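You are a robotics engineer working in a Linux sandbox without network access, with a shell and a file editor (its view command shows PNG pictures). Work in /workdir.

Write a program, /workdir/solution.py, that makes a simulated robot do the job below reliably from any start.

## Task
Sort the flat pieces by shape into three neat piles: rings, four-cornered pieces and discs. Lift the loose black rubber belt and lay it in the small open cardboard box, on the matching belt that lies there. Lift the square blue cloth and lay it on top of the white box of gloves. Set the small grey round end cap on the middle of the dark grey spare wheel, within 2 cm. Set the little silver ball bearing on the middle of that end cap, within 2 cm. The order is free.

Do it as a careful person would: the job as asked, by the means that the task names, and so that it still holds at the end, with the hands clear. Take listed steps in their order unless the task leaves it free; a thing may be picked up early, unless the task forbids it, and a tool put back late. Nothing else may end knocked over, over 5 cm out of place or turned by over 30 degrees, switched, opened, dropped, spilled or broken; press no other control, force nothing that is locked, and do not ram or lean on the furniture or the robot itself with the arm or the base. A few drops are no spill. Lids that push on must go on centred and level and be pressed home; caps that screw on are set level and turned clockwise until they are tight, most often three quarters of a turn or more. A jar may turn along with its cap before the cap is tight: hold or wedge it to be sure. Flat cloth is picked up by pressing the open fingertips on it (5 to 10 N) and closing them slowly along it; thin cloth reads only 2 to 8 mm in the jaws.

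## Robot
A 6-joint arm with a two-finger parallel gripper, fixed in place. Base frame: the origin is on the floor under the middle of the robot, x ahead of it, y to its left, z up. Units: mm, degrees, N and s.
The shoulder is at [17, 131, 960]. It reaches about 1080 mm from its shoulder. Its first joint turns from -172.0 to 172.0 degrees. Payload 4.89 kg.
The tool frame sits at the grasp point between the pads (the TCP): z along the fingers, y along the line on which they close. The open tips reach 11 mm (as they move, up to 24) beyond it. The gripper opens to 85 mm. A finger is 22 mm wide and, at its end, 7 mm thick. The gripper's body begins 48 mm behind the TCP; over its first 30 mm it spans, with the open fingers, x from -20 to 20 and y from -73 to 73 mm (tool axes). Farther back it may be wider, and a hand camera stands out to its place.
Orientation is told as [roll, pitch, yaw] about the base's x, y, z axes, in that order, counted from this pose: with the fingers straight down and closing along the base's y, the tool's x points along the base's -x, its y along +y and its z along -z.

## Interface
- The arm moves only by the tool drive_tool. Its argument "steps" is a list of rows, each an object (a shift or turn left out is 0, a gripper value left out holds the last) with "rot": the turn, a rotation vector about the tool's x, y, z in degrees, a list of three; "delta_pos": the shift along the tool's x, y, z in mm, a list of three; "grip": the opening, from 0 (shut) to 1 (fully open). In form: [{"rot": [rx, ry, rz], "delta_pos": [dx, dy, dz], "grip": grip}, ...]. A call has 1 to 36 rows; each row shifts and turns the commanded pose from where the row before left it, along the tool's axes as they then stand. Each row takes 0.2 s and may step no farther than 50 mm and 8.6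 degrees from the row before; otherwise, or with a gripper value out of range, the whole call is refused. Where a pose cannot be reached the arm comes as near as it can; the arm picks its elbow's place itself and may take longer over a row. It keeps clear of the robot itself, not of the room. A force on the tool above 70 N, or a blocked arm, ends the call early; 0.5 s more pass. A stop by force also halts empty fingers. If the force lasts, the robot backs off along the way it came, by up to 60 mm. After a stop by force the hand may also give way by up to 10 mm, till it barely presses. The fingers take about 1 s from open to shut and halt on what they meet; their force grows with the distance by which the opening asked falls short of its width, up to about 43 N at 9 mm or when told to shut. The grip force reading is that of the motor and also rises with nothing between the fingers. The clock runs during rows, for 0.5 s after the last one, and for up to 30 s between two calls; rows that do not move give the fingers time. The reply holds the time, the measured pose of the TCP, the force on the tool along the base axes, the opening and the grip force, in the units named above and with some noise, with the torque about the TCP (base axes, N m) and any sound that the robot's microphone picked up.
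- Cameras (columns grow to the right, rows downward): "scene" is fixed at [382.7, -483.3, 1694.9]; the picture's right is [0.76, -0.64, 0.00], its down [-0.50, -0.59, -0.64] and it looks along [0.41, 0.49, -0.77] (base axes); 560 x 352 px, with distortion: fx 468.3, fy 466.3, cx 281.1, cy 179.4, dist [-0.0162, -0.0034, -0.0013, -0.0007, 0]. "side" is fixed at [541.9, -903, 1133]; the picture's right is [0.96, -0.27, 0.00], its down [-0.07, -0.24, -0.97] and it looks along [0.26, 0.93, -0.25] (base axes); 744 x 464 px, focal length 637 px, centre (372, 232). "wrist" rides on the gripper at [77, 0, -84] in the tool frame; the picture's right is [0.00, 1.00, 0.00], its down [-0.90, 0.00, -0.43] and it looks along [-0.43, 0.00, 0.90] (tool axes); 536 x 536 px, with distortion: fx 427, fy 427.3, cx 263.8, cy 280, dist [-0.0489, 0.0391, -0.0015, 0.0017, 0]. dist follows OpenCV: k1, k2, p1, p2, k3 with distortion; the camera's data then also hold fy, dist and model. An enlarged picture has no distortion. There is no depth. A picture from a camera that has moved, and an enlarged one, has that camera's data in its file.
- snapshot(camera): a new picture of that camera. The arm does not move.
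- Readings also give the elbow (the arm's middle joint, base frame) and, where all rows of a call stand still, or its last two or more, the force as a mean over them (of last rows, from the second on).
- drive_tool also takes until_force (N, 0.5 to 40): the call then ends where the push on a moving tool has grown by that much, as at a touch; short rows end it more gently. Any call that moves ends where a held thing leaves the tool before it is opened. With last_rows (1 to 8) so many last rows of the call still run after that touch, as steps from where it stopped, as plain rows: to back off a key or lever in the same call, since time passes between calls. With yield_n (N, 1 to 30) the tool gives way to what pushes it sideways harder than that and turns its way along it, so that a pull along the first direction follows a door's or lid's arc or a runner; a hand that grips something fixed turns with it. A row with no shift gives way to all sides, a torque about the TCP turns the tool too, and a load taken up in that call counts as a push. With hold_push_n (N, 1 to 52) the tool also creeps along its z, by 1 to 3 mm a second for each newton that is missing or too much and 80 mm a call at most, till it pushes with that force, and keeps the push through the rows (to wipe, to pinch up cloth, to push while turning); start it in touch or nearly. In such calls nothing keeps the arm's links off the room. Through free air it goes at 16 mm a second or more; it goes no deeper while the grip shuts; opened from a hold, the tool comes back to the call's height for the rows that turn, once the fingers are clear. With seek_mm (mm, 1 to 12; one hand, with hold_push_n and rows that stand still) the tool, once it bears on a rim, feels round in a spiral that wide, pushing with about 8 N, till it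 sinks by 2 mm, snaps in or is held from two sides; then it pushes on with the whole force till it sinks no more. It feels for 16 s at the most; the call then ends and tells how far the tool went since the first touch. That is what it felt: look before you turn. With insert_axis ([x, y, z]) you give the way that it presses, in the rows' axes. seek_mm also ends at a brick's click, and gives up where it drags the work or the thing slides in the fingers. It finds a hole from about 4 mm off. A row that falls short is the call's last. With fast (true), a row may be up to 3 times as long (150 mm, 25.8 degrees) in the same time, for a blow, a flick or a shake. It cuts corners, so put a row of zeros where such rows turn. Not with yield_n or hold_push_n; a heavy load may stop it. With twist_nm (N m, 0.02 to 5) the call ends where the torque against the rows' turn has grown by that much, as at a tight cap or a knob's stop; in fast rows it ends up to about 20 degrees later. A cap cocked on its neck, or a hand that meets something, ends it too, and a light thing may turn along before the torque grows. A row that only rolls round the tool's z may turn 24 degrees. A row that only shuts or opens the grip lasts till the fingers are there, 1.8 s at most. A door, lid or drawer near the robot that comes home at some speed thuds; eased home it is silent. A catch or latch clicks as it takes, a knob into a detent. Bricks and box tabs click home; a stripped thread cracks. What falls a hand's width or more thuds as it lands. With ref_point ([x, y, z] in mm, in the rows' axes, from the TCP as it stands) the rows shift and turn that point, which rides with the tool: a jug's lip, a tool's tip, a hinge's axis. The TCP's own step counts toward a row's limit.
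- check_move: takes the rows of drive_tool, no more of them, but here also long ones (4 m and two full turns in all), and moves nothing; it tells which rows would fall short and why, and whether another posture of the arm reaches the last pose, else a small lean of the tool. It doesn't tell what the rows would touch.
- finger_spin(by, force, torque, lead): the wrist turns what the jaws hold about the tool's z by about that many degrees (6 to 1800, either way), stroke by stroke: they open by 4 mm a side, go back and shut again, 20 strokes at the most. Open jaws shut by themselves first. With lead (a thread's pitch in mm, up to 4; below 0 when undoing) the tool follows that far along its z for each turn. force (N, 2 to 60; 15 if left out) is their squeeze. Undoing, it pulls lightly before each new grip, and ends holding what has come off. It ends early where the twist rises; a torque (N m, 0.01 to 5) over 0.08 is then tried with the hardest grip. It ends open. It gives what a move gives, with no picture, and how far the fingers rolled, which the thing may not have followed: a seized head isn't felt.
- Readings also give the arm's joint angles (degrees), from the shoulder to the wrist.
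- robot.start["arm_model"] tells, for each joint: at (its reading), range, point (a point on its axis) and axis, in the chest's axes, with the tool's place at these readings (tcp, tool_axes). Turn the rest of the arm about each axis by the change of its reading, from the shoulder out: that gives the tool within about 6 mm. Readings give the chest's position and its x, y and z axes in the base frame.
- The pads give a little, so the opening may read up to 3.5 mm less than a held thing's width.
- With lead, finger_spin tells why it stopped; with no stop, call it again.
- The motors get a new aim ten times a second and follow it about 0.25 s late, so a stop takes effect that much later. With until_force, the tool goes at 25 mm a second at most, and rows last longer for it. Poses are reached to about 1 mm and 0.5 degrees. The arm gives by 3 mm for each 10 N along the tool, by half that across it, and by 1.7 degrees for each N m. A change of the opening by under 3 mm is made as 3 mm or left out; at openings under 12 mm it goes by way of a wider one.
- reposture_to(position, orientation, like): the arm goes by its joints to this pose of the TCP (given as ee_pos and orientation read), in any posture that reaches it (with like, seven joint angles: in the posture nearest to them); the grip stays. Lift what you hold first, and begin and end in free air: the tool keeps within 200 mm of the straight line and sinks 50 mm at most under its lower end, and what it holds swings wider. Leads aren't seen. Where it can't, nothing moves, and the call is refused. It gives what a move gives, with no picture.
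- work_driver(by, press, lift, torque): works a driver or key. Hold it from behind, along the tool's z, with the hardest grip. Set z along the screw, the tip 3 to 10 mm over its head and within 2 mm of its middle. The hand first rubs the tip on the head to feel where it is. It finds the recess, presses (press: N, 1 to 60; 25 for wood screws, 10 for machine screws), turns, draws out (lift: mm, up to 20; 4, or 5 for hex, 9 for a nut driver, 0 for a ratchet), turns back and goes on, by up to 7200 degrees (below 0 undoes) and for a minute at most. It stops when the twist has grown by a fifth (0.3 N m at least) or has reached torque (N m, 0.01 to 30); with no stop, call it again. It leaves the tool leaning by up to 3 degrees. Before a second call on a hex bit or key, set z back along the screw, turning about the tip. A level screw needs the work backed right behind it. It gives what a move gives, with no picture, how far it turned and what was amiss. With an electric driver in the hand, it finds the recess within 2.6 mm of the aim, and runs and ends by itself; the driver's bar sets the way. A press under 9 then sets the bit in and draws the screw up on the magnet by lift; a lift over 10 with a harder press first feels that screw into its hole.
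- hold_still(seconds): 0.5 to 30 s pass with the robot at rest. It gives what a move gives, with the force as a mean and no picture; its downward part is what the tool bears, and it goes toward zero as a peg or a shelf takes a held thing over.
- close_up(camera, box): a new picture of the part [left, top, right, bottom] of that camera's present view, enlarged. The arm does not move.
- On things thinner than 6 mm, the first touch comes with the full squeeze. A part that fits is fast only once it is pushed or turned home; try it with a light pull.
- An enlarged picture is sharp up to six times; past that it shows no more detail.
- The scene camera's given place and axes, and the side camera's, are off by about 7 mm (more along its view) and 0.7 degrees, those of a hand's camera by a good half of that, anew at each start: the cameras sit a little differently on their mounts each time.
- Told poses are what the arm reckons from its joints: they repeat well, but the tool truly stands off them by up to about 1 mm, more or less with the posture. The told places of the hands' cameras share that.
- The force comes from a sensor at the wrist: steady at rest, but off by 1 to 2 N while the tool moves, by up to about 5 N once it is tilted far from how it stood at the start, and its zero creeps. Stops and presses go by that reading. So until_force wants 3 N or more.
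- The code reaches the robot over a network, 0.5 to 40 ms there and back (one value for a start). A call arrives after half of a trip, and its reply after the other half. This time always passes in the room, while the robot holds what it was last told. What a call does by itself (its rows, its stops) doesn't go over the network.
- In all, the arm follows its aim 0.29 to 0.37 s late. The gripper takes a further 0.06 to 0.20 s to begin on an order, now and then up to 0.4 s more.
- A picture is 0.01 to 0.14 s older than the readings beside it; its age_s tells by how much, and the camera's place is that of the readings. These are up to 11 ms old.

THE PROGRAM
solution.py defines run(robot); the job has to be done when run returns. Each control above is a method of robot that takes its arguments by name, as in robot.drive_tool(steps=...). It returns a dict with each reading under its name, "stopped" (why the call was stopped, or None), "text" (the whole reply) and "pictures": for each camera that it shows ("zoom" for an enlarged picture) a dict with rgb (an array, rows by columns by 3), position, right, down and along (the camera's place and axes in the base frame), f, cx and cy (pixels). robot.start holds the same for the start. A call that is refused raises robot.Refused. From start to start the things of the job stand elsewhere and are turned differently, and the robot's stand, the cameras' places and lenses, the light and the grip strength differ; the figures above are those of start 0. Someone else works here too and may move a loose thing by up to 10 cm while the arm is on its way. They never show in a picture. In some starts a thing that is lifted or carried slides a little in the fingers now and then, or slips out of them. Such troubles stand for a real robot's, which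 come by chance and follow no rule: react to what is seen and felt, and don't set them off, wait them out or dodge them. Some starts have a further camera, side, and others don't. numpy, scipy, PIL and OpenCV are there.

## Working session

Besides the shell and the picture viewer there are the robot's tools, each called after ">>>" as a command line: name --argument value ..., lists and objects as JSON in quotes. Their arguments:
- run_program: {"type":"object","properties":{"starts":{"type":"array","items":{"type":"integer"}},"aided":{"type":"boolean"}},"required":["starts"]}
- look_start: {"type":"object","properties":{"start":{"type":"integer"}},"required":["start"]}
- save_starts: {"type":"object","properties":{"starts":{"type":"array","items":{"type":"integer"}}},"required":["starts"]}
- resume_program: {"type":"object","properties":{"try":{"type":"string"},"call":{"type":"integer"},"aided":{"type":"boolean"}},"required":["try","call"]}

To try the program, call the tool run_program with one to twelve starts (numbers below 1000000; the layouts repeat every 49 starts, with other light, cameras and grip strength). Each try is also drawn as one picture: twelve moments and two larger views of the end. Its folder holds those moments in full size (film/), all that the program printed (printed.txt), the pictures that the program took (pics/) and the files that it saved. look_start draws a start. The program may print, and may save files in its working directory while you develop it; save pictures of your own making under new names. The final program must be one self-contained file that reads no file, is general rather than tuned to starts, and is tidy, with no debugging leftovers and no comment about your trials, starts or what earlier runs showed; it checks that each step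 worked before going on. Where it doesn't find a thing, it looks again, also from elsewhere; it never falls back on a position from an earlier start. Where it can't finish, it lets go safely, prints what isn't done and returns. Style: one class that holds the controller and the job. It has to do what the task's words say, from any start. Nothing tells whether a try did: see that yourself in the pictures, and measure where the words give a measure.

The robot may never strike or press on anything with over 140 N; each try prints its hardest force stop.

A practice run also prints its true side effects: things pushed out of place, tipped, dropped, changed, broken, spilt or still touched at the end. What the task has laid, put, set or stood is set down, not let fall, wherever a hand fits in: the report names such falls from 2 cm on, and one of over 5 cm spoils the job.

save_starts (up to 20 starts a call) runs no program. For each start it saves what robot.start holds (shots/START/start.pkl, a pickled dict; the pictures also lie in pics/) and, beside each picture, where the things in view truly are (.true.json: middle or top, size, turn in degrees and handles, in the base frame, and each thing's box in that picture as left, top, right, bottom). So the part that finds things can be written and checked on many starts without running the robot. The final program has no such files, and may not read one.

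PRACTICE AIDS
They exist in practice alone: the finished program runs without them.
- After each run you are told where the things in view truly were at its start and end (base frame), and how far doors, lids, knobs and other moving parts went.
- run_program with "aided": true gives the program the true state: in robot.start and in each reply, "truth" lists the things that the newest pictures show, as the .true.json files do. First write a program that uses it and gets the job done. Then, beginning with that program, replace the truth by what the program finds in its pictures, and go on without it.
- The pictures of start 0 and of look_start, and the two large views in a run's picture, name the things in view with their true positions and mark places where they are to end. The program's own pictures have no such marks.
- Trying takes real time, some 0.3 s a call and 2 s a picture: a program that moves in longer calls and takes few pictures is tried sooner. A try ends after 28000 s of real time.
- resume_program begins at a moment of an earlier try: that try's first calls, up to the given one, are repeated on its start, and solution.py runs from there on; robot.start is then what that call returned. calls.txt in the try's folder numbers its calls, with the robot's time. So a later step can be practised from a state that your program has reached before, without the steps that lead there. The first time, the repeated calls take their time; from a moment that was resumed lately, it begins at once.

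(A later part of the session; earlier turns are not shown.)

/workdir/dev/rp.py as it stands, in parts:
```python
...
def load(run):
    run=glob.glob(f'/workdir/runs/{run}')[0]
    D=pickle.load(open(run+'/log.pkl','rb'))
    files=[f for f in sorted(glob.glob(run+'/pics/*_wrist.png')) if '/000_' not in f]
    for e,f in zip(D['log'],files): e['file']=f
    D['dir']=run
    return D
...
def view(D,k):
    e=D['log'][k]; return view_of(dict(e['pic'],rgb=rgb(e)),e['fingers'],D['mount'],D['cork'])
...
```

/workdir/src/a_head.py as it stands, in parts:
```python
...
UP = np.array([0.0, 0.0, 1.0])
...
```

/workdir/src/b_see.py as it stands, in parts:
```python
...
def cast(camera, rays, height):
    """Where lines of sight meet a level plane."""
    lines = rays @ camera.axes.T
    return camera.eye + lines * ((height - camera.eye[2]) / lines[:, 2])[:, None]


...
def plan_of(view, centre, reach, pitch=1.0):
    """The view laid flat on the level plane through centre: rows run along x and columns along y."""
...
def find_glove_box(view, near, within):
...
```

>>> run_program --starts '[72,74,75,76,77,78]' --aided true

```text
start 72: the program ran to its end; ended at 106 s after 45 calls; force stops 0; side effects: none; picture: runs/035_start72/film.png
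truly, at the start (base frame, mm): roll end cap middle [691.0, 272.0, 788.0], turned -65.0 degrees; spare wheel middle [660.0, 100.0, 791.0], turned 125.0 degrees; ball bearing middle [794.0, 247.0, 783.0], turned 114.0 degrees; new belt middle [875.0, 400.0, 786.0]; belt box middle [674.0, 554.0, 796.0], turned -7.0 degrees; microfibre cloth middle [682.0, -202.0, 783.0], its own corners [[562.0, -90.0, 783.0], [569.0, -314.0, 784.0], [795.0, -309.0, 783.0], [788.0, -85.0, 784.0]], 100% lying open; box of nitrile gloves middle [918.0, -160.0, 813.0], turned 7.0 degrees
truly, at the end (base frame, mm): roll end cap middle [691.0, 272.0, 788.0], turned -65.0 degrees; spare wheel middle [660.0, 100.0, 791.0], turned 125.0 degrees; ball bearing middle [794.0, 247.0, 783.0], turned 114.0 degrees; new belt middle [875.0, 400.0, 786.0]; belt box middle [674.0, 554.0, 796.0], turned -7.0 degrees; microfibre cloth middle [915.0, -151.0, 854.0], its own corners [[946.0, -145.0, 849.0], [795.0, -98.0, 840.0], [804.0, -177.0, 861.0], [945.0, -175.0, 849.0]], 57% lying open; box of nitrile gloves middle [918.0, -160.0, 813.0], turned 7.0 degrees; drill clutch ring middle [1002.0, -356.0, 978.0], turned to 60.0 degrees (shut 0.0, open 120.0); drill chuck middle [1031.0, -342.0, 978.0], turned to 0.0 degrees (shut 0.0, open 360.0); yellow direction slider middle [959.0, -376.0, 951.0], slid to 0.0 (shut -5.0, open 5.0); drill trigger middle [973.0, -369.0, 934.0], slid to -0.0 (shut 0.0, open 8.0); brown cordless drill middle [936.0, -386.0, 916.0], turned 25.0 degrees; brown-band battery middle [955.0, -377.0, 811.0], turned 25.0 degrees; black pen torch middle [1136.0, -200.0, 791.0], turned -90.0 degrees
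truly, parts that move: worn bristle barrel turns from 0 (shut) to 360 (open) degrees: -0 at the start, -0 to -0 on the way, -0 at the end; white height cam turns from 0 (shut) to 180 (open) degrees: 0 at the start, 0 to 0 on the way, 0 at the end; drill trigger slides from 0 (shut) to 8 (open) mm: -0 at the start, -0 to -0 on the way, -0 at the end; drill clutch ring turns from 0 (shut) to 120 (open) degrees: 60 at the start, 60 to 60 on the way, 60 at the end; drill chuck turns from 0 (shut) to 360 (open) degrees: 0 at the start, 0 to 0 on the way, 0 at the end; east vacuum wheel turns from 0 (shut) to 360 (open) degrees: 0 at the start, 0 to 0 on the way, 0 at the end; yellow direction slider slides from -5 (shut) to 5 (open) mm: 0 at the start, 0 to 0 on the way, 0 at the end
STALE glove box [23. 86.  0.]
106s 12 pictures

start 74: the program ran to its end; ended at 103 s after 45 calls; force stops 0; side effects: none; picture: runs/035_start74/film.png
truly, at the start (base frame, mm): roll end cap middle [671.0, 28.0, 788.0], turned 167.0 degrees; spare wheel middle [952.0, 65.0, 791.0], turned -168.0 degrees; ball bearing middle [737.0, -49.0, 783.0], turned -38.0 degrees; new belt middle [925.0, 350.0, 786.0]; belt box middle [671.0, 341.0, 796.0], turned -20.0 degrees; microfibre cloth middle [732.0, -252.0, 783.0], its own corners [[612.0, -140.0, 783.0], [618.0, -364.0, 784.0], [845.0, -359.0, 783.0], [838.0, -135.0, 784.0]], 100% lying open; box of nitrile gloves middle [975.0, -268.0, 813.0], turned 1.0 degrees; belt box lid middle [712.0, 452.0, 845.0], turned to 150.0 degrees (shut 0.0, open 150.0); boxed belt middle [671.0, 341.0, 790.0]
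truly, at the end (base frame, mm): roll end cap middle [671.0, 28.0, 788.0], turned 167.0 degrees; spare wheel middle [952.0, 65.0, 791.0], turned -168.0 degrees; ball bearing middle [737.0, -49.0, 783.0], turned -38.0 degrees; new belt middle [925.0, 350.0, 786.0]; belt box middle [671.0, 341.0, 796.0], turned -20.0 degrees; microfibre cloth middle [970.0, -268.0, 855.0], its own corners [[998.0, -250.0, 849.0], [855.0, -202.0, 848.0], [856.0, -268.0, 848.0], [997.0, -300.0, 849.0]], 59% lying open; box of nitrile gloves middle [975.0, -268.0, 813.0], turned 1.0 degrees; drill clutch ring middle [1052.0, -406.0, 978.0], turned to 60.0 degrees (shut 0.0, open 120.0); yellow direction slider middle [1009.0, -426.0, 951.0], slid to 0.0 (shut -5.0, open 5.0); brown cordless drill middle [986.0, -437.0, 916.0], turned 25.0 degrees; drill chuck middle [1081.0, -393.0, 978.0], turned to 0.0 degrees (shut 0.0, open 360.0); drill trigger middle [1023.0, -420.0, 934.0], slid to -0.0 (shut 0.0, open 8.0); brown-band battery middle [1005.0, -428.0, 811.0], turned 25.0 degrees; sole plate screw middle [1112.0, -56.0, 828.0], turned -90.0 degrees; sole plate screw middle [1170.0, -47.0, 852.0], turned -90.0 degrees; black pen torch middle [1186.0, -250.0, 791.0], turned -90.0 degrees
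truly, parts that move: belt box lid turns from 0 (shut) to 150 (open) degrees: 150 at the start, 150 to 150 on the way, 150 at the end; worn bristle barrel turns from 0 (shut) to 360 (open) degrees: -0 at the start, -0 to -0 on the way, -0 at the end; drill trigger slides from 0 (shut) to 8 (open) mm: -0 at the start, -0 to -0 on the way, -0 at the end; drill clutch ring turns from 0 (shut) to 120 (open) degrees: 60 at the start, 60 to 60 on the way, 60 at the end; drill chuck turns from 0 (shut) to 360 (open) degrees: 0 at the start, 0 to 0 on the way, 0 at the end; yellow direction slider slides from -5 (shut) to 5 (open) mm: 0 at the start, 0 to 0 on the way, 0 at the end; east vacuum wheel turns from 0 (shut) to 360 (open) degrees: 0 at the start, 0 to 0 on the way, 0 at the end
STALE glove box [32. 90.  0.]
103s 12 pictures

start 75: the program ran to its end; ended at 102 s after 45 calls; force stops 0; side effects: none; picture: runs/035_start75/film.png
truly, at the start (base frame, mm): roll end cap middle [613.0, 36.0, 788.0], turned -132.0 degrees; spare wheel middle [788.0, 256.0, 791.0], turned 87.0 degrees; ball bearing middle [707.0, 22.0, 783.0], turned 47.0 degrees; new belt middle [875.0, 400.0, 786.0]; belt box middle [645.0, 416.0, 796.0], turned -51.0 degrees; microfibre cloth middle [682.0, -202.0, 783.0], its own corners [[562.0, -90.0, 783.0], [568.0, -314.0, 784.0], [795.0, -309.0, 783.0], [788.0, -85.0, 784.0]], 100% lying open; box of nitrile gloves middle [926.0, -179.0, 813.0], turned 84.0 degrees; boxed belt middle [645.0, 416.0, 790.0]; belt box lid middle [737.0, 490.0, 845.0], turned to 150.0 degrees (shut 0.0, open 150.0)
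truly, at the end (base frame, mm): roll end cap middle [613.0, 36.0, 788.0], turned -132.0 degrees; spare wheel middle [788.0, 256.0, 791.0], turned 87.0 degrees; ball bearing middle [707.0, 22.0, 783.0], turned 47.0 degrees; new belt middle [875.0, 400.0, 786.0]; belt box middle [645.0, 416.0, 796.0], turned -51.0 degrees; microfibre cloth middle [921.0, -171.0, 849.0], its own corners [[956.0, -156.0, 849.0], [857.0, -107.0, 790.0], [812.0, -162.0, 834.0], [973.0, -176.0, 849.0]], 49% lying open; box of nitrile gloves middle [926.0, -179.0, 813.0], turned 84.0 degrees; drill clutch ring middle [1002.0, -356.0, 978.0], turned to 60.0 degrees (shut 0.0, open 120.0); drill chuck middle [1031.0, -343.0, 978.0], turned to 0.0 degrees (shut 0.0, open 360.0); yellow direction slider middle [959.0, -376.0, 951.0], slid to 0.0 (shut -5.0, open 5.0); drill trigger middle [973.0, -370.0, 934.0], slid to -0.0 (shut 0.0, open 8.0); brown cordless drill middle [936.0, -387.0, 916.0], turned 25.0 degrees; sole plate screw middle [1062.0, -6.0, 828.0], turned -90.0 degrees; brown-band battery middle [955.0, -378.0, 811.0], turned 25.0 degrees; black pen torch middle [1136.0, -200.0, 791.0], turned -90.0 degrees
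truly, parts that move: belt box lid turns from 0 (shut) to 150 (open) degrees: 150 at the start, 150 to 150 on the way, 150 at the end; worn bristle barrel turns from 0 (shut) to 360 (open) degrees: -0 at the start, -0 to -0 on the way, -0 at the end; white height cam turns from 0 (shut) to 180 (open) degrees: 0 at the start, 0 to 0 on the way, 0 at the end; yellow direction slider slides from -5 (shut) to 5 (open) mm: 0 at the start, 0 to 0 on the way, 0 at the end; drill trigger slides from 0 (shut) to 8 (open) mm: -0 at the start, -0 to -0 on the way, -0 at the end; drill clutch ring turns from 0 (shut) to 120 (open) degrees: 60 at the start, 60 to 60 on the way, 60 at the end; drill chuck turns from 0 (shut) to 360 (open) degrees: 0 at the start, 0 to 0 on the way, 0 at the end; east vacuum wheel turns from 0 (shut) to 360 (open) degrees: 0 at the start, 0 to 0 on the way, 0 at the end
STALE glove box [-44.  88.   0.]
102s 12 pictures

start 76: the program crashed; ended at 31 s after 24 calls; force stops 0; side effects: none; picture: runs/035_start76/film.png
truly, at the start (base frame, mm): roll end cap middle [776.0, 219.0, 788.0], turned -31.0 degrees; spare wheel middle [976.0, 273.0, 791.0], turned 90.0 degrees; ball bearing middle [758.0, 38.0, 783.0], turned 120.0 degrees; new belt middle [875.0, 400.0, 786.0]; belt box middle [600.0, 522.0, 796.0], turned 159.0 degrees; microfibre cloth middle [682.0, -202.0, 783.0], its own corners [[562.0, -90.0, 783.0], [568.0, -314.0, 784.0], [795.0, -309.0, 783.0], [788.0, -85.0, 784.0]], 100% lying open; box of nitrile gloves middle [908.0, -135.0, 813.0], turned 68.0 degrees
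truly, at the end (base frame, mm): roll end cap middle [776.0, 219.0, 788.0], turned -31.0 degrees; spare wheel middle [976.0, 273.0, 791.0], turned 90.0 degrees; ball bearing middle [758.0, 38.0, 783.0], turned 120.0 degrees; new belt middle [875.0, 400.0, 786.0]; belt box middle [600.0, 522.0, 796.0], turned 159.0 degrees; microfibre cloth middle [682.0, -202.0, 783.0], its own corners [[562.0, -90.0, 783.0], [568.0, -314.0, 784.0], [795.0, -309.0, 783.0], [788.0, -85.0, 784.0]], 100% lying open; box of nitrile gloves middle [908.0, -135.0, 813.0], turned 68.0 degrees; worn bristle barrel middle [1086.0, 141.0, 820.0], turned to -0.0 degrees (shut 0.0, open 360.0); belt box lid middle [558.0, 411.0, 845.0], turned to 150.0 degrees (shut 0.0, open 150.0); black sole plate middle [1162.0, 150.0, 861.0], turned -90.0 degrees
truly, parts that move: belt box lid turns from 0 (shut) to 150 (open) degrees: 150 at the start, 150 to 150 on the way, 150 at the end; worn bristle barrel turns from 0 (shut) to 360 (open) degrees: -0 at the start, -0 to -0 on the way, -0 at the end; white height cam turns from 0 (shut) to 180 (open) degrees: 0 at the start, 0 to 0 on the way, 0 at the end
missing ['glove box']
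31s 8 pictures
Traceback (most recent call last):
  File "solution.py", line 1250, in run
    _plain_run(robot)
    ~~~~~~~~~~^^^^^^^
  File "solution.py", line 1207, in run
    try: job.run()
         ~~~~~~~^^
  File "solution.py", line 1171, in <lambda>
    setattr(BenchJob, name, lambda self, *a, **k: fn(old, self, *a, **k))
                                                  ~~^^^^^^^^^^^^^^^^^^^^
  File "solution.py", line 1253, in _only
    self.get_bearings()
    ~~~~~~~~~~~~~~~~~^^
  File "solution.py", line 1171, in <lambda>
    setattr(BenchJob, name, lambda self, *a, **k: fn(old, self, *a, **k))
                                                  ~~^^^^^^^^^^^^^^^^^^^^
  File "solution.py", line 1267, in _stale
    s=way(_SR.uniform(0,360))*_SR.uniform(85,100); t=self.things[n]; t.place=t.place+s
                                                     ~~~~~~~~~~~^^^
KeyError: 'glove box'

start 77: the program ran to its end; ended at 103 s after 45 calls; force stops 0; side effects: none; picture: runs/035_start77/film.png
truly, at the start (base frame, mm): roll end cap middle [813.0, 380.0, 788.0], turned 83.0 degrees; spare wheel middle [890.0, 40.0, 791.0], turned 88.0 degrees; ball bearing middle [641.0, -56.0, 783.0], turned 161.0 degrees; new belt middle [925.0, 400.0, 786.0]; belt box middle [666.0, 467.0, 796.0], turned 67.0 degrees; microfibre cloth middle [732.0, -202.0, 783.0], its own corners [[612.0, -90.0, 783.0], [618.0, -314.0, 784.0], [845.0, -309.0, 783.0], [838.0, -85.0, 784.0]], 100% lying open; box of nitrile gloves middle [950.0, -150.0, 813.0], turned -90.0 degrees; belt box lid middle [557.0, 514.0, 845.0], turned to 150.0 degrees (shut 0.0, open 150.0); boxed belt middle [666.0, 467.0, 790.0]
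truly, at the end (base frame, mm): roll end cap middle [813.0, 380.0, 788.0], turned 83.0 degrees; spare wheel middle [890.0, 40.0, 791.0], turned 88.0 degrees; ball bearing middle [641.0, -56.0, 783.0], turned 161.0 degrees; new belt middle [925.0, 400.0, 786.0]; belt box middle [666.0, 467.0, 796.0], turned 67.0 degrees; microfibre cloth middle [950.0, -149.0, 851.0], its own corners [[975.0, -123.0, 849.0], [862.0, -97.0, 804.0], [852.0, -160.0, 818.0], [982.0, -177.0, 848.0]], 52% lying open; box of nitrile gloves middle [950.0, -150.0, 813.0], turned -90.0 degrees; drill clutch ring middle [1052.0, -356.0, 978.0], turned to 60.0 degrees (shut 0.0, open 120.0); yellow direction slider middle [1009.0, -376.0, 951.0], slid to 0.0 (shut -5.0, open 5.0); drill chuck middle [1081.0, -343.0, 978.0], turned to 0.0 degrees (shut 0.0, open 360.0); brown cordless drill middle [986.0, -387.0, 916.0], turned 25.0 degrees; drill trigger middle [1023.0, -370.0, 934.0], slid to -0.0 (shut 0.0, open 8.0); sole plate screw middle [1112.0, -6.0, 828.0], turned -90.0 degrees; brown-band battery middle [1005.0, -378.0, 811.0], turned 25.0 degrees; black pen torch middle [1186.0, -200.0, 791.0], turned -90.0 degrees
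truly, parts that move: belt box lid turns from 0 (shut) to 150 (open) degrees: 150 at the start, 150 to 150 on the way, 150 at the end; worn bristle barrel turns from 0 (shut) to 360 (open) degrees: -0 at the start, -0 to -0 on the way, -0 at the end; drill trigger slides from 0 (shut) to 8 (open) mm: -0 at the start, -0 to -0 on the way, -0 at the end; drill clutch ring turns from 0 (shut) to 120 (open) degrees: 60 at the start, 60 to 60 on the way, 60 at the end; drill chuck turns from 0 (shut) to 360 (open) degrees: 0 at the start, 0 to 0 on the way, 0 at the end; yellow direction slider slides from -5 (shut) to 5 (open) mm: 0 at the start, 0 to 0 on the way, 0 at the end
STALE glove box [58. 78.  0.]
103s 12 pictures

start 78: the program ran to its end; ended at 102 s after 45 calls; force stops 0; side effects: none; picture: runs/035_start78/film.png
truly, at the start (base frame, mm): roll end cap middle [565.0, 164.0, 788.0], turned 34.0 degrees; spare wheel middle [941.0, 211.0, 791.0], turned 79.0 degrees; ball bearing middle [579.0, -72.0, 783.0], turned 126.0 degrees; new belt middle [875.0, 350.0, 786.0]; belt box middle [807.0, 500.0, 796.0], turned -76.0 degrees; microfibre cloth middle [682.0, -252.0, 783.0], its own corners [[562.0, -140.0, 783.0], [569.0, -364.0, 784.0], [795.0, -359.0, 783.0], [788.0, -135.0, 784.0]], 100% lying open; box of nitrile gloves middle [919.0, -113.0, 813.0], turned 2.0 degrees
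truly, at the end (base frame, mm): roll end cap middle [565.0, 164.0, 788.0], turned 34.0 degrees; spare wheel middle [941.0, 211.0, 791.0], turned 79.0 degrees; ball bearing middle [579.0, -72.0, 783.0], turned 126.0 degrees; new belt middle [875.0, 350.0, 786.0]; belt box middle [807.0, 500.0, 796.0], turned -76.0 degrees; microfibre cloth middle [913.0, -112.0, 855.0], its own corners [[940.0, -92.0, 849.0], [794.0, -67.0, 851.0], [803.0, -92.0, 852.0], [938.0, -145.0, 849.0]], 53% lying open; box of nitrile gloves middle [919.0, -113.0, 813.0], turned 2.0 degrees; sole plate screw middle [1062.0, -56.0, 828.0], turned -90.0 degrees; drill clutch ring middle [1002.0, -406.0, 978.0], turned to 60.0 degrees (shut 0.0, open 120.0); drill chuck middle [1031.0, -392.0, 978.0], turned to 0.0 degrees (shut 0.0, open 360.0); sole plate screw middle [1120.0, -47.0, 852.0], turned -90.0 degrees; yellow direction slider middle [959.0, -426.0, 951.0], slid to 0.0 (shut -5.0, open 5.0); drill trigger middle [973.0, -419.0, 934.0], slid to -0.0 (shut 0.0, open 8.0); brown cordless drill middle [936.0, -436.0, 916.0], turned 25.0 degrees; worn bristle barrel middle [1086.0, 91.0, 820.0], turned to -0.0 degrees (shut 0.0, open 360.0); sole plate screw middle [1120.0, 138.0, 851.0], turned -90.0 degrees
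truly, parts that move: belt box lid turns from 0 (shut) to 150 (open) degrees: 150 at the start, 150 to 150 on the way, 150 at the end; worn bristle barrel turns from 0 (shut) to 360 (open) degrees: -0 at the start, -0 to -0 on the way, -0 at the end; white height cam turns from 0 (shut) to 180 (open) degrees: 0 at the start, 0 to 0 on the way, 0 at the end; yellow direction slider slides from -5 (shut) to 5 (open) mm: 0 at the start, 0 to 0 on the way, 0 at the end; drill trigger slides from 0 (shut) to 8 (open) mm: -0 at the start, -0 to -0 on the way, -0 at the end; drill clutch ring turns from 0 (shut) to 120 (open) degrees: 60 at the start, 60 to 60 on the way, 60 at the end; drill chuck turns from 0 (shut) to 360 (open) degrees: 0 at the start, 0 to 0 on the way, 0 at the end; east vacuum wheel turns from 0 (shut) to 360 (open) degrees: 0 at the start, 0 to 0 on the way, 0 at the end
STALE glove box [46. 82.  0.]
102s 12 pictures
```

```bash
cd /workdir; python dev/rp.py 035_start76:2,3,4,6,7; cat > /tmp/d.py <<'EOF'
exec(open('/workdir/dev/rp.py').read().split("if __name__")[0])
D=load('035_start76'); print(D['cork'],D['bench'])
for k in range(8):
    v=view(D,k); t=find_glove_box(v,cast(v,UP[None],D['bench'])[0],450)
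    c=np.array([908,-135,846.]); plan=plan_of(v,c,50,2.5)
    print(k,t.place,t.yaw,round(t.score,2),'seen',plan.seen.mean().round(2),'light',np.percentile(plan.light,(20,50,80)).round(2).tolist(),'cool',np.percentile(plan.cool,(20,50,80,95)).round(2).tolist())
EOF
python /tmp/d.py
```

```text
0.3003544807434082 780.4595957340625
0 [ 902.  -142.6  780.5] 68 0.32 seen 0.28 light [-1.28, -1.09, 0.2] cool [0.18, 0.24, 0.3, 0.33]
1 [ 868.9 -120.5  780.5] 64 0.4 seen 1.0 light [0.21, 0.22, 0.22] cool [0.3, 0.3, 0.3, 0.3]
2 [728.7 165.1 780.5] 0.0 0.0 seen 0.05 light [0.0, 0.0, 0.21] cool [0.0, 0.0, 0.3, 0.33]
3 [644.3 361.8 780.5] 0.0 0.0 seen 0.0 light [0.0, 0.0, 0.0] cool [0.0, 0.0, 0.0, 0.0]
4 [501.6 523.4 780.5] 0.0 0.0 seen 0.0 light [0.0, 0.0, 0.0] cool [0.0, 0.0, 0.0, 0.0]
5 [902.9 -74.7 780.5] 158 0.21 seen 0.0 light [0.0, 0.0, 0.0] cool [0.0, 0.0, 0.0, 0.0]
6 [746.4 171.  780.5] 0.0 0.0 seen 0.0 light [0.0, 0.0, 0.0] cool [0.0, 0.0, 0.0, 0.0]
7 [730.6 180.5 780.5] 0.0 0.0 seen 0.0 light [0.0, 0.0, 0.0] cool [0.0, 0.0, 0.0, 0.0]
```

View /workdir/v/m1.png

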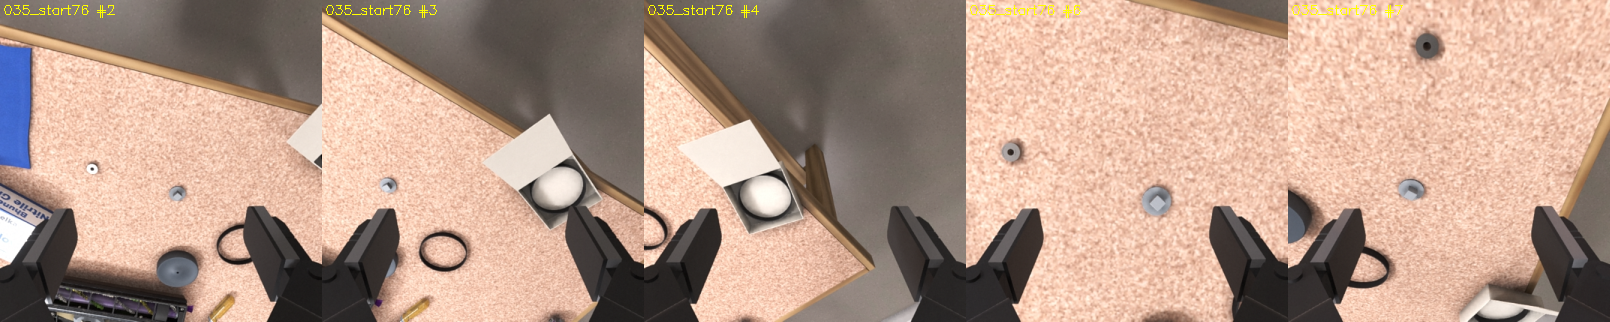

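```bash
cd /workdir; ls; ls dev; wc -l src/*.py; cat mk.sh
```

```text
dev
mk.sh
mkf.sh
mkx.sh
pics
runs
shots
solution.py
src
src_v1
src_v2
start0
v
base.py
collect1.py
ed.py
ends.py
explore1.py
explore2.py
explore3.py
explore4.py
explore5.py
explore6.py
explore7.py
explore8.py
mont.py
motion.py
rp.py
t_all.py
t_b2.py
t_b3.py
t_belt.py
t_cal.py
t_cal2.py
t_cal3.py
t_cal4.py
t_chk.py
t_col.py
t_col2.py
t_col3.py
t_drape.py
t_hang.py
t_moved.py
t_moved2.py
t_ring.py
t_room.py
t_see.py
t_short.py
t_stray.py
t_stray2.py
t_stray3.py
t_wb.py
tail.py
x_belt.py
x_cloth.py
x_cloth2.py
x_fault.py
x_rep.py
  168 src/a_head.py
  331 src/b_see.py
  662 src/c_job.py
 1161 total
#!/bin/sh
cd /workdir; cat src/a_head.py src/b_see.py src/c_job.py > solution.py; [ "$1" = final ] || cat dev/tail.py >> solution.py; python -c "import ast;ast.parse(open('solution.py').read())"; wc -l solution.py
```

```bash
cd /workdir; cat src/a_head.py
```

```text
"""Bench job for one arm: cap on the wheel, bearing on the cap, belt into its box, cloth on the glove box.

Lengths are in mm and angles in degrees, in the robot's base frame. A hand pose is
[x, y, z, yaw, lean ahead, lean left], where x, y, z is the point between the shut fingertips.
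"""
from itertools import product
from types import SimpleNamespace

import cv2
import numpy as np
from scipy import ndimage
from scipy.optimize import least_squares
from scipy.spatial import KDTree
from scipy.spatial.transform import Rotation

UP = np.array([0.0, 0.0, 1.0])
HANGING = np.diag([-1.0, 1.0, -1.0])
TIP = 24.5
PAD_HALF = 11.0
CAMERA_PLACE = np.array([77.0, 0.0, -84.0])
CAMERA_TILT = 22.0
FULL_OPENING = 85.0
OPENINGS = {"cap": 47.0, "bearing": 36.0, "belt": 18.0, "cloth": 28.0}
LEANS = (0, 4, -4, 8, -8, 12, -12, 16, -16, 20, -20, 25, -25)

WHEEL = SimpleNamespace(radius=50.5, height=23.0)
CAP = SimpleNamespace(radius=17.5, height=15.0, flange=3.0, boss=14.0)
BEARING = SimpleNamespace(radius=11.0, height=7.0, bore=4.0)
BELT = SimpleNamespace(radius=53.5, height=12.0, hang=115.0)
BELT_BOX = SimpleNamespace(side=125.0, height=32.0, floor=4.0, lid_reach=108.0, lid_rise=64.0)
GLOVE_BOX = SimpleNamespace(length=215.0, width=122.0, height=66.0)
CLOTH = SimpleNamespace(side=225.0, height=4.0, hang=280.0)
ROUND_THINGS = {"wheel": WHEEL, "cap": CAP, "bearing": BEARING}
STACK = tuple(ROUND_THINGS)


# ---------------------------------------------------------------- geometry

def way(angle):
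    """Level unit vector at this angle."""
    return np.array([np.cos(np.radians(angle)), np.sin(np.radians(angle)), 0.0])


def angle_of(vector):
    return float(np.degrees(np.arctan2(vector[1], vector[0])))


def wrap(angle, period=360.0):
    return (angle + period / 2) % period - period / 2


def apart(a, b):
    """Level distance between two points."""
    return float(np.hypot(a[0] - b[0], a[1] - b[1]))


def at_height(point, height):
    return np.array([point[0], point[1], height], float)


def ramp(value, low, high):
    return np.clip((value - low) / (high - low), 0.0, 1.0)


def ring_about(centre, radius, count=12):
    return centre + radius * np.array([way(360 * k / count) for k in range(count)])


def pose_of(tip, yaw, ahead=0.0, left=0.0):
    return np.array([*tip, yaw, ahead, left], float)


def raised(pose, height):
    return pose + np.array([0, 0, height, 0, 0, 0])


def lean_of(pose):
    """A pose's lean in the room, as x + iy."""
    return complex(*pose[4:]) * np.exp(1j * np.radians(pose[3]))


def poses_between(first, last, count):
    """So many poses from one to another, along which the lean in the room changes evenly."""
    poses = np.linspace(first, last, count)
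    leans = np.linspace(lean_of(first), lean_of(last), count) / np.exp(1j * np.radians(poses[:, 3]))
    return np.column_stack([poses[:, :4], leans.real, leans.imag])


def frame_of(pose):
    """The TCP and the tool's axes at a hand pose."""
    turn = Rotation.from_euler("z", pose[3], degrees=True)
    lean = Rotation.from_rotvec([pose[5], -pose[4], 0.0], degrees=True)
    axes = (turn * lean).as_matrix() @ HANGING
    return pose[:3] - TIP * axes[:, 2], axes


def tip_shortfall(opening):
    """By how much the fingertips draw back as the jaws open."""
    return 13.5 * (opening / FULL_OPENING) ** 2.7


def finger_blocks(opening):
    """The corners, in the tool's frame, of blocks that enclose the two fingers."""
    half, end = opening / 2, TIP - tip_shortfall(opening)
    pad = [(-12, 12), (half - 1, half + 9), (end + 1, end - 40)]
    link = [(-15, 15), (half + 4, half + 20), (end - 14, end - 70)]
    knuckle = [(-20, 20), (half - 2, 80), (end - 42, end - 75)]
    return [np.array(list(product(*block))) * [1, side, 1] for block in (pad, link, knuckle) for side in (1, -1)]


def hand_points(opening):
    """Points, in the tool's frame, on the fingertips' way, the fingers' edges, the gripper's body and the camera."""
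    half, end = opening / 2, TIP - tip_shortfall(opening)
    profile = np.array([(11, 0, end), (11, half + 7, end), (11, half + 9, end - 14), (14, half + 17, end - 18),
                        (18, half + 28, end - 44), (20, max(half + 30, 58), -48), (20, 0, -48)])
    edge = np.vstack([np.linspace(a, b, int(np.linalg.norm(b - a) / 5) + 2) for a, b in zip(profile, profile[1:])])
    fingers = [edge * [x, y, 1] for x in (1, -1) for y in (1, -1)]
    palm = list(product((-38, 0, 38), (-38, 0, 38), [-78]))
    camera = list(product((55, 80, 105), (-30, 0, 30), (-68, -100)))
    return np.vstack([*fingers, palm, camera])


def block_gap(points, centre, yaw, length, width):
    """Level distance of points from a rectangle; below zero inside it."""
    offsets = points - centre
    return np.maximum(np.abs(offsets @ way(yaw)) - length / 2, np.abs(offsets @ way(yaw + 90)) - width / 2)


def block_corners(thing, length, width, height):
    axes = np.array([way(thing.yaw) * length, way(thing.yaw + 90) * width, UP * height])
    return thing.place + np.array(list(product((-0.5, 0.5), (-0.5, 0.5), (0, 1)))) @ axes


def lid_of(box, points):
    """The points' level distance from the belt box's open lid, and the lid's height beside them."""
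    middle = box.place + way(box.yaw) * (BELT_BOX.side + BELT_BOX.lid_reach) / 2
    rise = ramp((points - middle) @ way(box.yaw), -BELT_BOX.lid_reach / 2, BELT_BOX.lid_reach / 2)
    return (block_gap(points, middle, box.yaw, BELT_BOX.lid_reach, BELT_BOX.side),
            box.place[2] + BELT_BOX.height + BELT_BOX.lid_rise * rise)


def lid_points(box, shares):
    """A grid on the open lid, at these shares of the way from hinge to tip and from side to side."""
    hinge = box.place + way(box.yaw) * BELT_BOX.side / 2 + UP * BELT_BOX.height
    along = np.reshape(shares, (-1, 1)) * (way(box.yaw) * BELT_BOX.lid_reach + UP * BELT_BOX.lid_rise)
    across = (np.reshape(shares, (-1, 1, 1)) - 0.5) * way(box.yaw + 90) * BELT_BOX.side
    return hinge + along + across


def solids_of(name, thing, points):
    """For each solid part of a thing: the points' level distance from it, and the heights of its foot and top."""
    radius = np.linalg.norm(points[..., :2] - thing.place[:2], axis=-1)
    foot = thing.place[2]
    if name in ROUND_THINGS:
        yield radius - ROUND_THINGS[name].radius, foot, foot + ROUND_THINGS[name].height
    elif name == "belt":
        yield np.abs(radius - BELT.radius) - 2, foot, foot + BELT.height
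    elif name == "cloth":
        yield block_gap(points, thing.place, thing.yaw, CLOTH.side, CLOTH.side), foot, foot + CLOTH.height
    elif name == "glove box":
        yield block_gap(points, thing.place, thing.yaw, GLOVE_BOX.length, GLOVE_BOX.width), foot, foot + GLOVE_BOX.height
    elif name == "belt box":
        walls = block_gap(points, thing.place, thing.yaw, BELT_BOX.side, BELT_BOX.side)
        yield np.abs(walls + 1) - 1, foot, foot + BELT_BOX.height
        gap, height = lid_of(thing, points)
        yield gap, height - 2, height
```

```bash
cd /workdir; cat src/b_see.py
```

```text
# ---------------------------------------------------------------- pictures

def camera_of(picture, mount=np.zeros(6)):
    """Place, axes and lens of a picture's camera, corrected by a shift and a turn on its mount."""
    axes = np.array([picture["right"], picture["down"], picture["along"]], float).T
    lens = np.array([[picture["f"], 0, picture["cx"]], [0, picture.get("fy", picture["f"]), picture["cy"]], [0, 0, 1.0]])
    return SimpleNamespace(eye=np.array(picture["position"]) + axes @ mount[:3],
                           axes=axes @ Rotation.from_rotvec(mount[3:6], degrees=True).as_matrix(),
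                           lens=lens, bend=np.array(picture.get("dist", np.zeros(5)), float))


def project(camera, points):
    """Pixels of points; what lies far outside the field of view lands far outside the picture."""
    local = (points - camera.eye) @ camera.axes
    depth = np.maximum(local[..., 2], 1.0)
    x, y = local[..., 0] / depth, local[..., 1] / depth
    k1, k2, p1, p2, k3 = camera.bend
    square = np.minimum(x * x + y * y, 1.5)
    scale = 1 + square * (k1 + square * (k2 + square * k3))
    near_x, near_y = np.clip(x, -1.2, 1.2), np.clip(y, -1.2, 1.2)
    bent_x = x * scale + 2 * p1 * near_x * near_y + p2 * (square + 2 * near_x ** 2)
    bent_y = y * scale + 2 * p2 * near_x * near_y + p1 * (square + 2 * near_y ** 2)
    return np.stack([bent_x, bent_y], -1) * np.diag(camera.lens)[:2] + camera.lens[:2, 2]


def rays_of(camera, pixels):
    """Lines of sight through pixels, in the camera's own axes."""
    flat = cv2.undistortPoints(np.asarray(pixels, float).reshape(-1, 1, 2), camera.lens, camera.bend)[:, 0]
    return np.column_stack([flat, np.ones(len(flat))])


def cast(camera, rays, height):
    """Where lines of sight meet a level plane."""
    lines = rays @ camera.axes.T
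    return camera.eye + lines * ((height - camera.eye[2]) / lines[:, 2])[:, None]


def matched_specks(pictures):
    """For each picture and the next: both pictures, and their lines of sight to the specks that both show."""
    sift = cv2.SIFT_create(3000, contrastThreshold=0.015)
    found = [(picture, *sift.detectAndCompute(cv2.cvtColor(picture["rgb"], cv2.COLOR_RGB2GRAY), None)) for picture in pictures]
    matches = []
    for (first, spots_a, looks_a), (second, spots_b, looks_b) in zip(found, found[1:]):
        pairs = cv2.BFMatcher().knnMatch(looks_a, looks_b, k=2) if min(len(spots_a), len(spots_b)) >= 10 else []
        good = [best for best, next_best in pairs if best.distance < 0.8 * next_best.distance]
        if len(good) >= 10:
            matches.append((first, rays_of(camera_of(first), [spots_a[match.queryIdx].pt for match in good]),
                            second, rays_of(camera_of(second), [spots_b[match.trainIdx].pt for match in good])))
    return matches


def speck_gaps(matches, height, mount=np.zeros(6)):
    """By how much the two sightings of each speck differ, if it lies at this height."""
    gaps = [cast(camera_of(first, mount), rays_a, height) - cast(camera_of(second, mount), rays_b, height)
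            for first, rays_a, second, rays_b in matches]
    return np.vstack([np.zeros((0, 3)), *gaps])[:, :2]


def lined_up(matches, limit, height, mount=np.zeros(6)):
    return np.linalg.norm(speck_gaps(matches, height, mount), axis=1) < limit


def fit_bench_and_mount(matches, height):
    """The bench's height and the camera's mounting error under which the specks of the bench top line up best."""
    def misfit(guess, keep):
        return np.concatenate([speck_gaps(matches, guess[0], guess[1:])[keep].ravel(), guess[1:4] / 4, guess[4:] / 0.4])

    fit = np.append(height, np.zeros(6))
    for limit in (25, 5, 1.5):
        fit = least_squares(misfit, fit, loss="soft_l1", f_scale=0.5, args=[lined_up(matches, limit, fit[0], fit[1:])]).x
    return fit[0], fit[1:]


def light_and_warmth(rgb):
    """Log brightness and log red-to-blue ratio of each pixel."""
    logs = np.log(cv2.GaussianBlur(rgb.astype(np.float32), (0, 0), 0.8) + 6)
    return logs.mean(axis=2), logs[..., 0] - logs[..., 2]


def cork_warmth(pictures):
    """The warmth of the bench top, which is what most of the grainy parts of the pictures show."""
    samples = []
    for picture in pictures:
        light, warmth = light_and_warmth(picture["rgb"])
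        grain = cv2.blur(np.abs(light - cv2.GaussianBlur(light, (0, 0), 3)), (15, 15))
        samples.append(warmth[grain > np.median(grain)])
    return float(np.median(np.concatenate(samples)))


def view_of(picture, fingers, mount, warmth_of_cork):
    """A picture as three layers: brightness over the cork's, coolness over the cork's, and what isn't hidden."""
    light, warmth = light_and_warmth(picture["rgb"])
    cool = warmth_of_cork - warmth
    cork = np.abs(cool) < 0.06
    view = camera_of(picture, mount)
    view.layers = np.dstack([light - np.median(light[cork] if cork.sum() > 500 else light), cool,
                             np.pad(np.ones_like(light[3:-3, 3:-3]), 3)])
    return hiding(view, fingers)


def hiding(view, blocks):
    """The view without the parts that these blocks, given by their corners, cover."""
    seen = view.layers[..., 2].copy()
    for corners in blocks:
        pixels = np.clip(project(view, corners), -4000, 4000).astype(np.int32)
        cv2.fillConvexPoly(seen, cv2.convexHull(pixels), 0)
    return SimpleNamespace(**{**vars(view), "layers": np.dstack([view.layers[..., :2], seen])})


def layers_at(view, points):
    """The view's three layers at a grid of points."""
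    return cv2.split(cv2.remap(view.layers, np.float32(project(view, points)), None, cv2.INTER_LINEAR))


def plan_of(view, centre, reach, pitch=1.0):
    """The view laid flat on the level plane through centre: rows run along x and columns along y."""
    count = int(np.ceil(reach / pitch))
    steps = np.arange(-count, count + 1) * pitch
    points = centre + np.dstack(np.meshgrid(steps, steps, [0.0], indexing="ij"))
    light, cool, seen = layers_at(view, points)
    seen = (seen > 0.99).astype(np.float32)
    edges = 0
    for layer in (light / 0.06, cool / 0.03):
        along_x, along_y = np.gradient(layer)
        edges = edges + (along_x + 1j * along_y) ** 2
    edges = cv2.erode(seen, None) * edges / (np.abs(edges) + 1)
    blue = ramp(cool, 0.8, 1.1)
    return SimpleNamespace(points=points, pitch=pitch, light=light, cool=cool, seen=seen, edges=edges,
                           blue=blue * seen, pale=ramp(cool, 0.06, 0.16) * (1 - blue) * seen)


def spread(layer, kernel):
    return cv2.filter2D(np.float32(layer), -1, np.float32(kernel), borderType=cv2.BORDER_CONSTANT)


def ring_mean(plan, layer, inner, outer):
    """For each place, the mean of a layer over what is seen of the ring about it."""
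    count = int(outer / plan.pitch) + 1
    radius = np.hypot(*np.mgrid[-count:count + 1, -count:count + 1]) * plan.pitch
    ring = (radius >= inner) & (radius <= outer)
    return spread(layer * plan.seen, ring) / np.maximum(spread(plan.seen, ring), 0.4 * ring.sum())


def circle(radius):
    return radius * np.exp(1j * np.linspace(0, 2 * np.pi, int(12 * radius), endpoint=False))


def polygon(corners):
    return np.concatenate([np.linspace(a, b, int(2 * abs(b - a)) + 1, endpoint=False)
                           for a, b in zip(corners, np.roll(corners, -1))])


def rectangle(length, width, yaw):
    corners = np.array([1, -1, -1, 1]) * length / 2 + 1j * np.array([1, 1, -1, -1]) * width / 2
    return polygon(corners * np.exp(1j * np.radians(yaw)))


def outline_match(plan, outline):
    """For each place, the share of an outline about it (points as x + iy) along which edges run."""
    tangent = np.roll(outline, -1) - np.roll(outline, 1)
    count = int(np.abs(outline).max() / plan.pitch) + 1
    cells = np.round(outline / plan.pitch) + count * (1 + 1j)
    kernel = np.zeros((2 * count + 1,) * 2, complex)
    np.add.at(kernel, (cells.real.astype(int), cells.imag.astype(int)), -(tangent / np.abs(tangent)) ** 2 / len(outline))
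    return spread(plan.edges.real, kernel.real) + spread(plan.edges.imag, kernel.imag)


def peak(plan, score, near, within, yaw=0.0):
    """The best place of a score map within so far of near, as a thing that stands at near's height."""
    score = score * (np.linalg.norm(plan.points[..., :2] - near[:2], axis=2) <= within)
    row, column = np.unravel_index(np.argmax(score), score.shape)
    window = np.s_[max(row - 3, 0):row + 4, max(column - 3, 0):column + 4]
    weight = np.maximum(score[window] - 0.85 * score[row, column], 0) + 1e-9
    place = np.average(plan.points[window].reshape(-1, 3), axis=0, weights=weight.ravel())
    return SimpleNamespace(place=at_height(place, near[2]), yaw=yaw, score=float(score[row, column]))


# ---------------------------------------------------------------- the things in a view
# Each finder looks within so far of near for a thing whose foot is at near's height,
# and gives its best guess with a score from 0 to 1.

def find_wheel(view, near, within):
    plan = plan_of(view, near + UP * WHEEL.height, within + 60, 1.5)
    grey = plan.pale * ramp(plan.cool, 0.2, 0.3) * ramp(-plan.light, -0.2, 0.1) * ramp(plan.light, -1.6, -1.2)
    score = ramp(outline_match(plan, circle(WHEEL.radius - 0.5)), 0, 0.8) * ring_mean(plan, grey, 25, 46)
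    return peak(plan, score, near, within)


def find_cap(view, near, within):
    plan = plan_of(view, near + UP * CAP.flange / 2, within + 25)
    grey = plan.pale * ramp(plan.cool, 0.15, 0.28) * ramp(plan.light, -1.3, -0.9)
    cap = peak(plan, outline_match(plan, circle(CAP.radius)) * ring_mean(plan, grey, 0, 15), near, within)
    top = plan_of(view, cap.place + UP * CAP.height, 14, 0.5)
    cap.yaw = max(range(0, 90, 2), key=lambda yaw: peak(
        top, outline_match(top, rectangle(CAP.boss, CAP.boss, yaw)), cap.place, 2).score)
    return cap


def find_bearing(view, near, within):
    plan = plan_of(view, near + UP * BEARING.height, within + 16, 1.0 if within > 60 else 0.5)
    bore = ramp(ring_mean(plan, plan.light, 6, 9.5) - ring_mean(plan, plan.light, 0, 3), 0.15, 0.5)
    edges = 0.6 * outline_match(plan, circle(BEARING.radius - 0.3)) + 0.4 * outline_match(plan, circle(BEARING.bore))
    steel = ring_mean(plan, ramp(plan.cool, -0.02, 0.08) * (1 - plan.blue) * ramp(plan.light, -1.7, -1.3), 6, 9.5)
    return peak(plan, edges * bore * steel, near, within)


def dark_lines(plan):
    """Thin things that are much darker than what lies on both sides of them."""
    size = 2 * int(12 / plan.pitch) + 1
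    lit = np.where(plan.seen > 0, plan.light, -3).astype(np.float32)
    depth = cv2.morphologyEx(lit, cv2.MORPH_BLACKHAT, cv2.getStructuringElement(cv2.MORPH_ELLIPSE, (size, size)))
    return ramp(depth, 0.3, 0.8) * ramp(-plan.light, 0.4, 0.8) * plan.seen


def find_belt(view, near, within):
    plan = plan_of(view, near + UP * BELT.height / 2, within + 70, 1.5)
    lines = dark_lines(plan)
    ring = ring_mean(plan, lines, BELT.radius - 2, BELT.radius + 2) - ring_mean(plan, lines, 0, 42)
    belt = peak(plan, ring * ramp(ring_mean(plan, plan.pale, 0, 42), 0.9, 0.6), near, within)
    belt.wall = [(belt.place + way(angle) * BELT.radius, angle) for angle in range(0, 360, 15)]
    return belt


def rings_through(points, least, most):
    """Rings with a radius between least and most, as 36 points each, that run through three of these points."""
    first, *others = np.random.default_rng(0).choice(points, (3, 20000))
    left, right = others - first
    normal = np.cross(left, right)
    size = np.linalg.norm(normal, axis=1, keepdims=True) + 1e-9
    spoke = np.cross(normal, np.sum(left ** 2, 1)[:, None] * right - np.sum(right ** 2, 1)[:, None] * left) / (2 * size ** 2)
    axes = np.stack([spoke, np.cross(normal / size, spoke), normal], axis=1)
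    rings = (first - spoke)[:, None] + ring_about(0, 1, 36) @ axes
    radius = np.linalg.norm(spoke, axis=1)
    return rings[(radius > least) & (radius < most)]


def trace_belt(views, near, box):
    """The loose belt, however it leans, as the ring that best follows dark lines in every view; or None."""
    layers = [[plan_of(view, near + UP * height, 150, 2.0) for view in views] for height in range(2, 120, 2)]
    points = np.array([plans[0].points for plans in layers])
    dark = np.array([np.min([dark_lines(plan) for plan in plans], axis=0) for plans in layers]) > 0.6
    boxed = np.linalg.norm(points[..., :2] - box.place[:2], axis=-1) < BELT.radius + 8
    points = points[dark & (~boxed | (points[..., 2] > box.place[2] + BELT_BOX.floor + BELT.height + 3))]
    rings = rings_through(points, 0.75 * BELT.radius, 1.1 * BELT.radius) if len(points) > 300 else []
    if not len(rings):
        return None
    tree = KDTree(points)
    support = np.minimum(tree.query_ball_point(rings, 4.0, return_length=True) / 12, 1)
    inside = block_gap(rings, box.place, box.yaw, BELT_BOX.side, BELT_BOX.side) < 0
    near_other_belt = inside * ramp(box.place[2] + BELT_BOX.height - rings[..., 2], -2, 8)
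    best = np.argmax(np.sum(support * (3 - 2 * near_other_belt), axis=1))
    ring, sure = rings[best], ndimage.minimum_filter(support[best], 3, mode="wrap") > 0.7
    if sure.sum() < 3:
        return None
    middle = ring.mean(axis=0)
    wall = [(points[tree.query_ball_point(point, 8.0)].mean(axis=0) - UP * BELT.height / 3, angle_of(point - middle))
            for point in ring[sure & (ring[:, 2] > ring[sure, 2].max() - 8)]]
    return SimpleNamespace(place=at_height(middle, near[2]), wall=wall, score=1.0)


def find_belt_box(view, near, within):
    floor, rim = (plan_of(view, near + UP * height, within + 90, 3.0 if within > 250 else 1.5)
                  for height in (BELT_BOX.floor + BELT.height / 2, BELT_BOX.height))
    ring = ring_mean(floor, ramp(-floor.light, 0.5, 1.0), BELT.radius - 2, BELT.radius + 2)
    card = ring_mean(floor, floor.pale * ramp(floor.light, -0.5, -0.1), 0, 42)
    filled = ndimage.maximum_filter(ring * card, int(15 / floor.pitch))
    box = max((peak(rim, filled * outline_match(rim, rectangle(BELT_BOX.side - 1, BELT_BOX.side - 1, yaw)), near, within, yaw)
               for yaw in range(0, 90, 2)), key=lambda guess: guess.score)

    def lid_seen(yaw):
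        light, cool, seen = layers_at(view, lid_points(SimpleNamespace(place=box.place, yaw=yaw), np.linspace(0.1, 0.9, 12)))
        return np.mean(seen * (2 * ramp(cool, 0.06, 0.16) * ramp(cool, 0.5, 0.4) * ramp(light, -0.4, -0.1) - 1))

    box.yaw = max(box.yaw + np.arange(0, 360, 90), key=lid_seen)
    box.score = max(box.score, 0.0) ** 0.5
    return box


def rim_is_bare(view, box):
    """Whether the belt box's rim shows as pale card all round, with no rubber lying across it."""
    inside = plan_of(view, box.place + UP * BELT_BOX.height, BELT.radius).light
    band = rectangle(BELT_BOX.side - 1, BELT_BOX.side - 1, box.yaw) * np.linspace(0.968, 1.032, 9)[:, None]
    light, _, seen = layers_at(view, box.place + np.dstack([band.real, band.imag, np.full(band.shape, BELT_BOX.height)]))
    return np.all(light.max(axis=0)[seen.min(axis=0) > 0.99] > np.percentile(inside, (5, 80)).mean())


def find_glove_box(view, near, within):
    plan = plan_of(view, near + UP * GLOVE_BOX.height, within + 130, 2.5)
    white = ring_mean(plan, plan.pale * ramp(plan.light, -0.1, 0.15), 0, 55)
    printed = ring_mean(plan, ramp(plan.cool, 0.3, 0.5), 0, 60)
    inside = ramp(white, 0.2, 0.7) * ramp(printed, 0, 0.05)
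    rough = peak(plan, inside, near, within)
    if rough.score < 0.3:
        return SimpleNamespace(place=near, yaw=0.0, score=0.0)
    return max((peak(plan, inside * outline_match(plan, rectangle(GLOVE_BOX.length, GLOVE_BOX.width, yaw)), near, within, yaw)
                for yaw in range(0, 180, 2)), key=lambda guess: guess.score)


def white_beside(view, box):
    """The area of white card that shows beside the place where the glove box is taken to be."""
    corners = block_corners(box, GLOVE_BOX.length + 24, GLOVE_BOX.width + 24, GLOVE_BOX.height)
    plan = plan_of(hiding(view, [corners]), box.place + UP * GLOVE_BOX.height, 190, 2.0)
    near = block_gap(plan.points, box.place, box.yaw, GLOVE_BOX.length, GLOVE_BOX.width) < 70
    white = np.uint8(near & (plan.pale * ramp(plan.light, -0.1, 0.15) > 0.5))
    return cv2.morphologyEx(white, cv2.MORPH_OPEN, np.ones((4, 4))).sum() * plan.pitch ** 2


def find_cloth(view, near, within):
    plan = plan_of(view, near + UP * CLOTH.height, within + 180, 2.0)
    blue = cv2.morphologyEx(np.uint8(plan.blue > 0.5), cv2.MORPH_OPEN, np.ones((7, 7)))
    count, labels, stats, _ = cv2.connectedComponentsWithStats(blue)
    if count < 2:
        return SimpleNamespace(place=near, yaw=0.0, score=0.0)
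    points = plan.points[labels == 1 + np.argmax(stats[1:, cv2.CC_STAT_AREA])]
    share = len(points) * plan.pitch ** 2 / CLOTH.side ** 2
    return SimpleNamespace(place=at_height(points.mean(axis=0), near[2]), yaw=cv2.minAreaRect(np.float32(points[:, :2]))[2],
                           score=float(min(share, 1.0) ** 0.4), points=points)


def cloth_points(view, cloth, box):
    """The cloth's points in a view, with those that show against the glove box's top put at that height."""
    lifted = cast(view, (cloth.points - view.eye) @ view.axes, box.place[2] + GLOVE_BOX.height + CLOTH.height)
    on_top = block_gap(lifted, box.place, box.yaw, GLOVE_BOX.length, GLOVE_BOX.width) < 0
    return np.where(on_top[:, None], lifted, cloth.points)


FINDERS = {"belt box": find_belt_box, "glove box": find_glove_box, "wheel": find_wheel, "belt": find_belt,
           "cap": find_cap, "bearing": find_bearing, "cloth": find_cloth}
SURE = {"belt box": 0.45, "glove box": 0.45, "wheel": 0.5, "belt": 0.6, "cap": 0.55, "bearing": 0.55, "cloth": 0.4}
```

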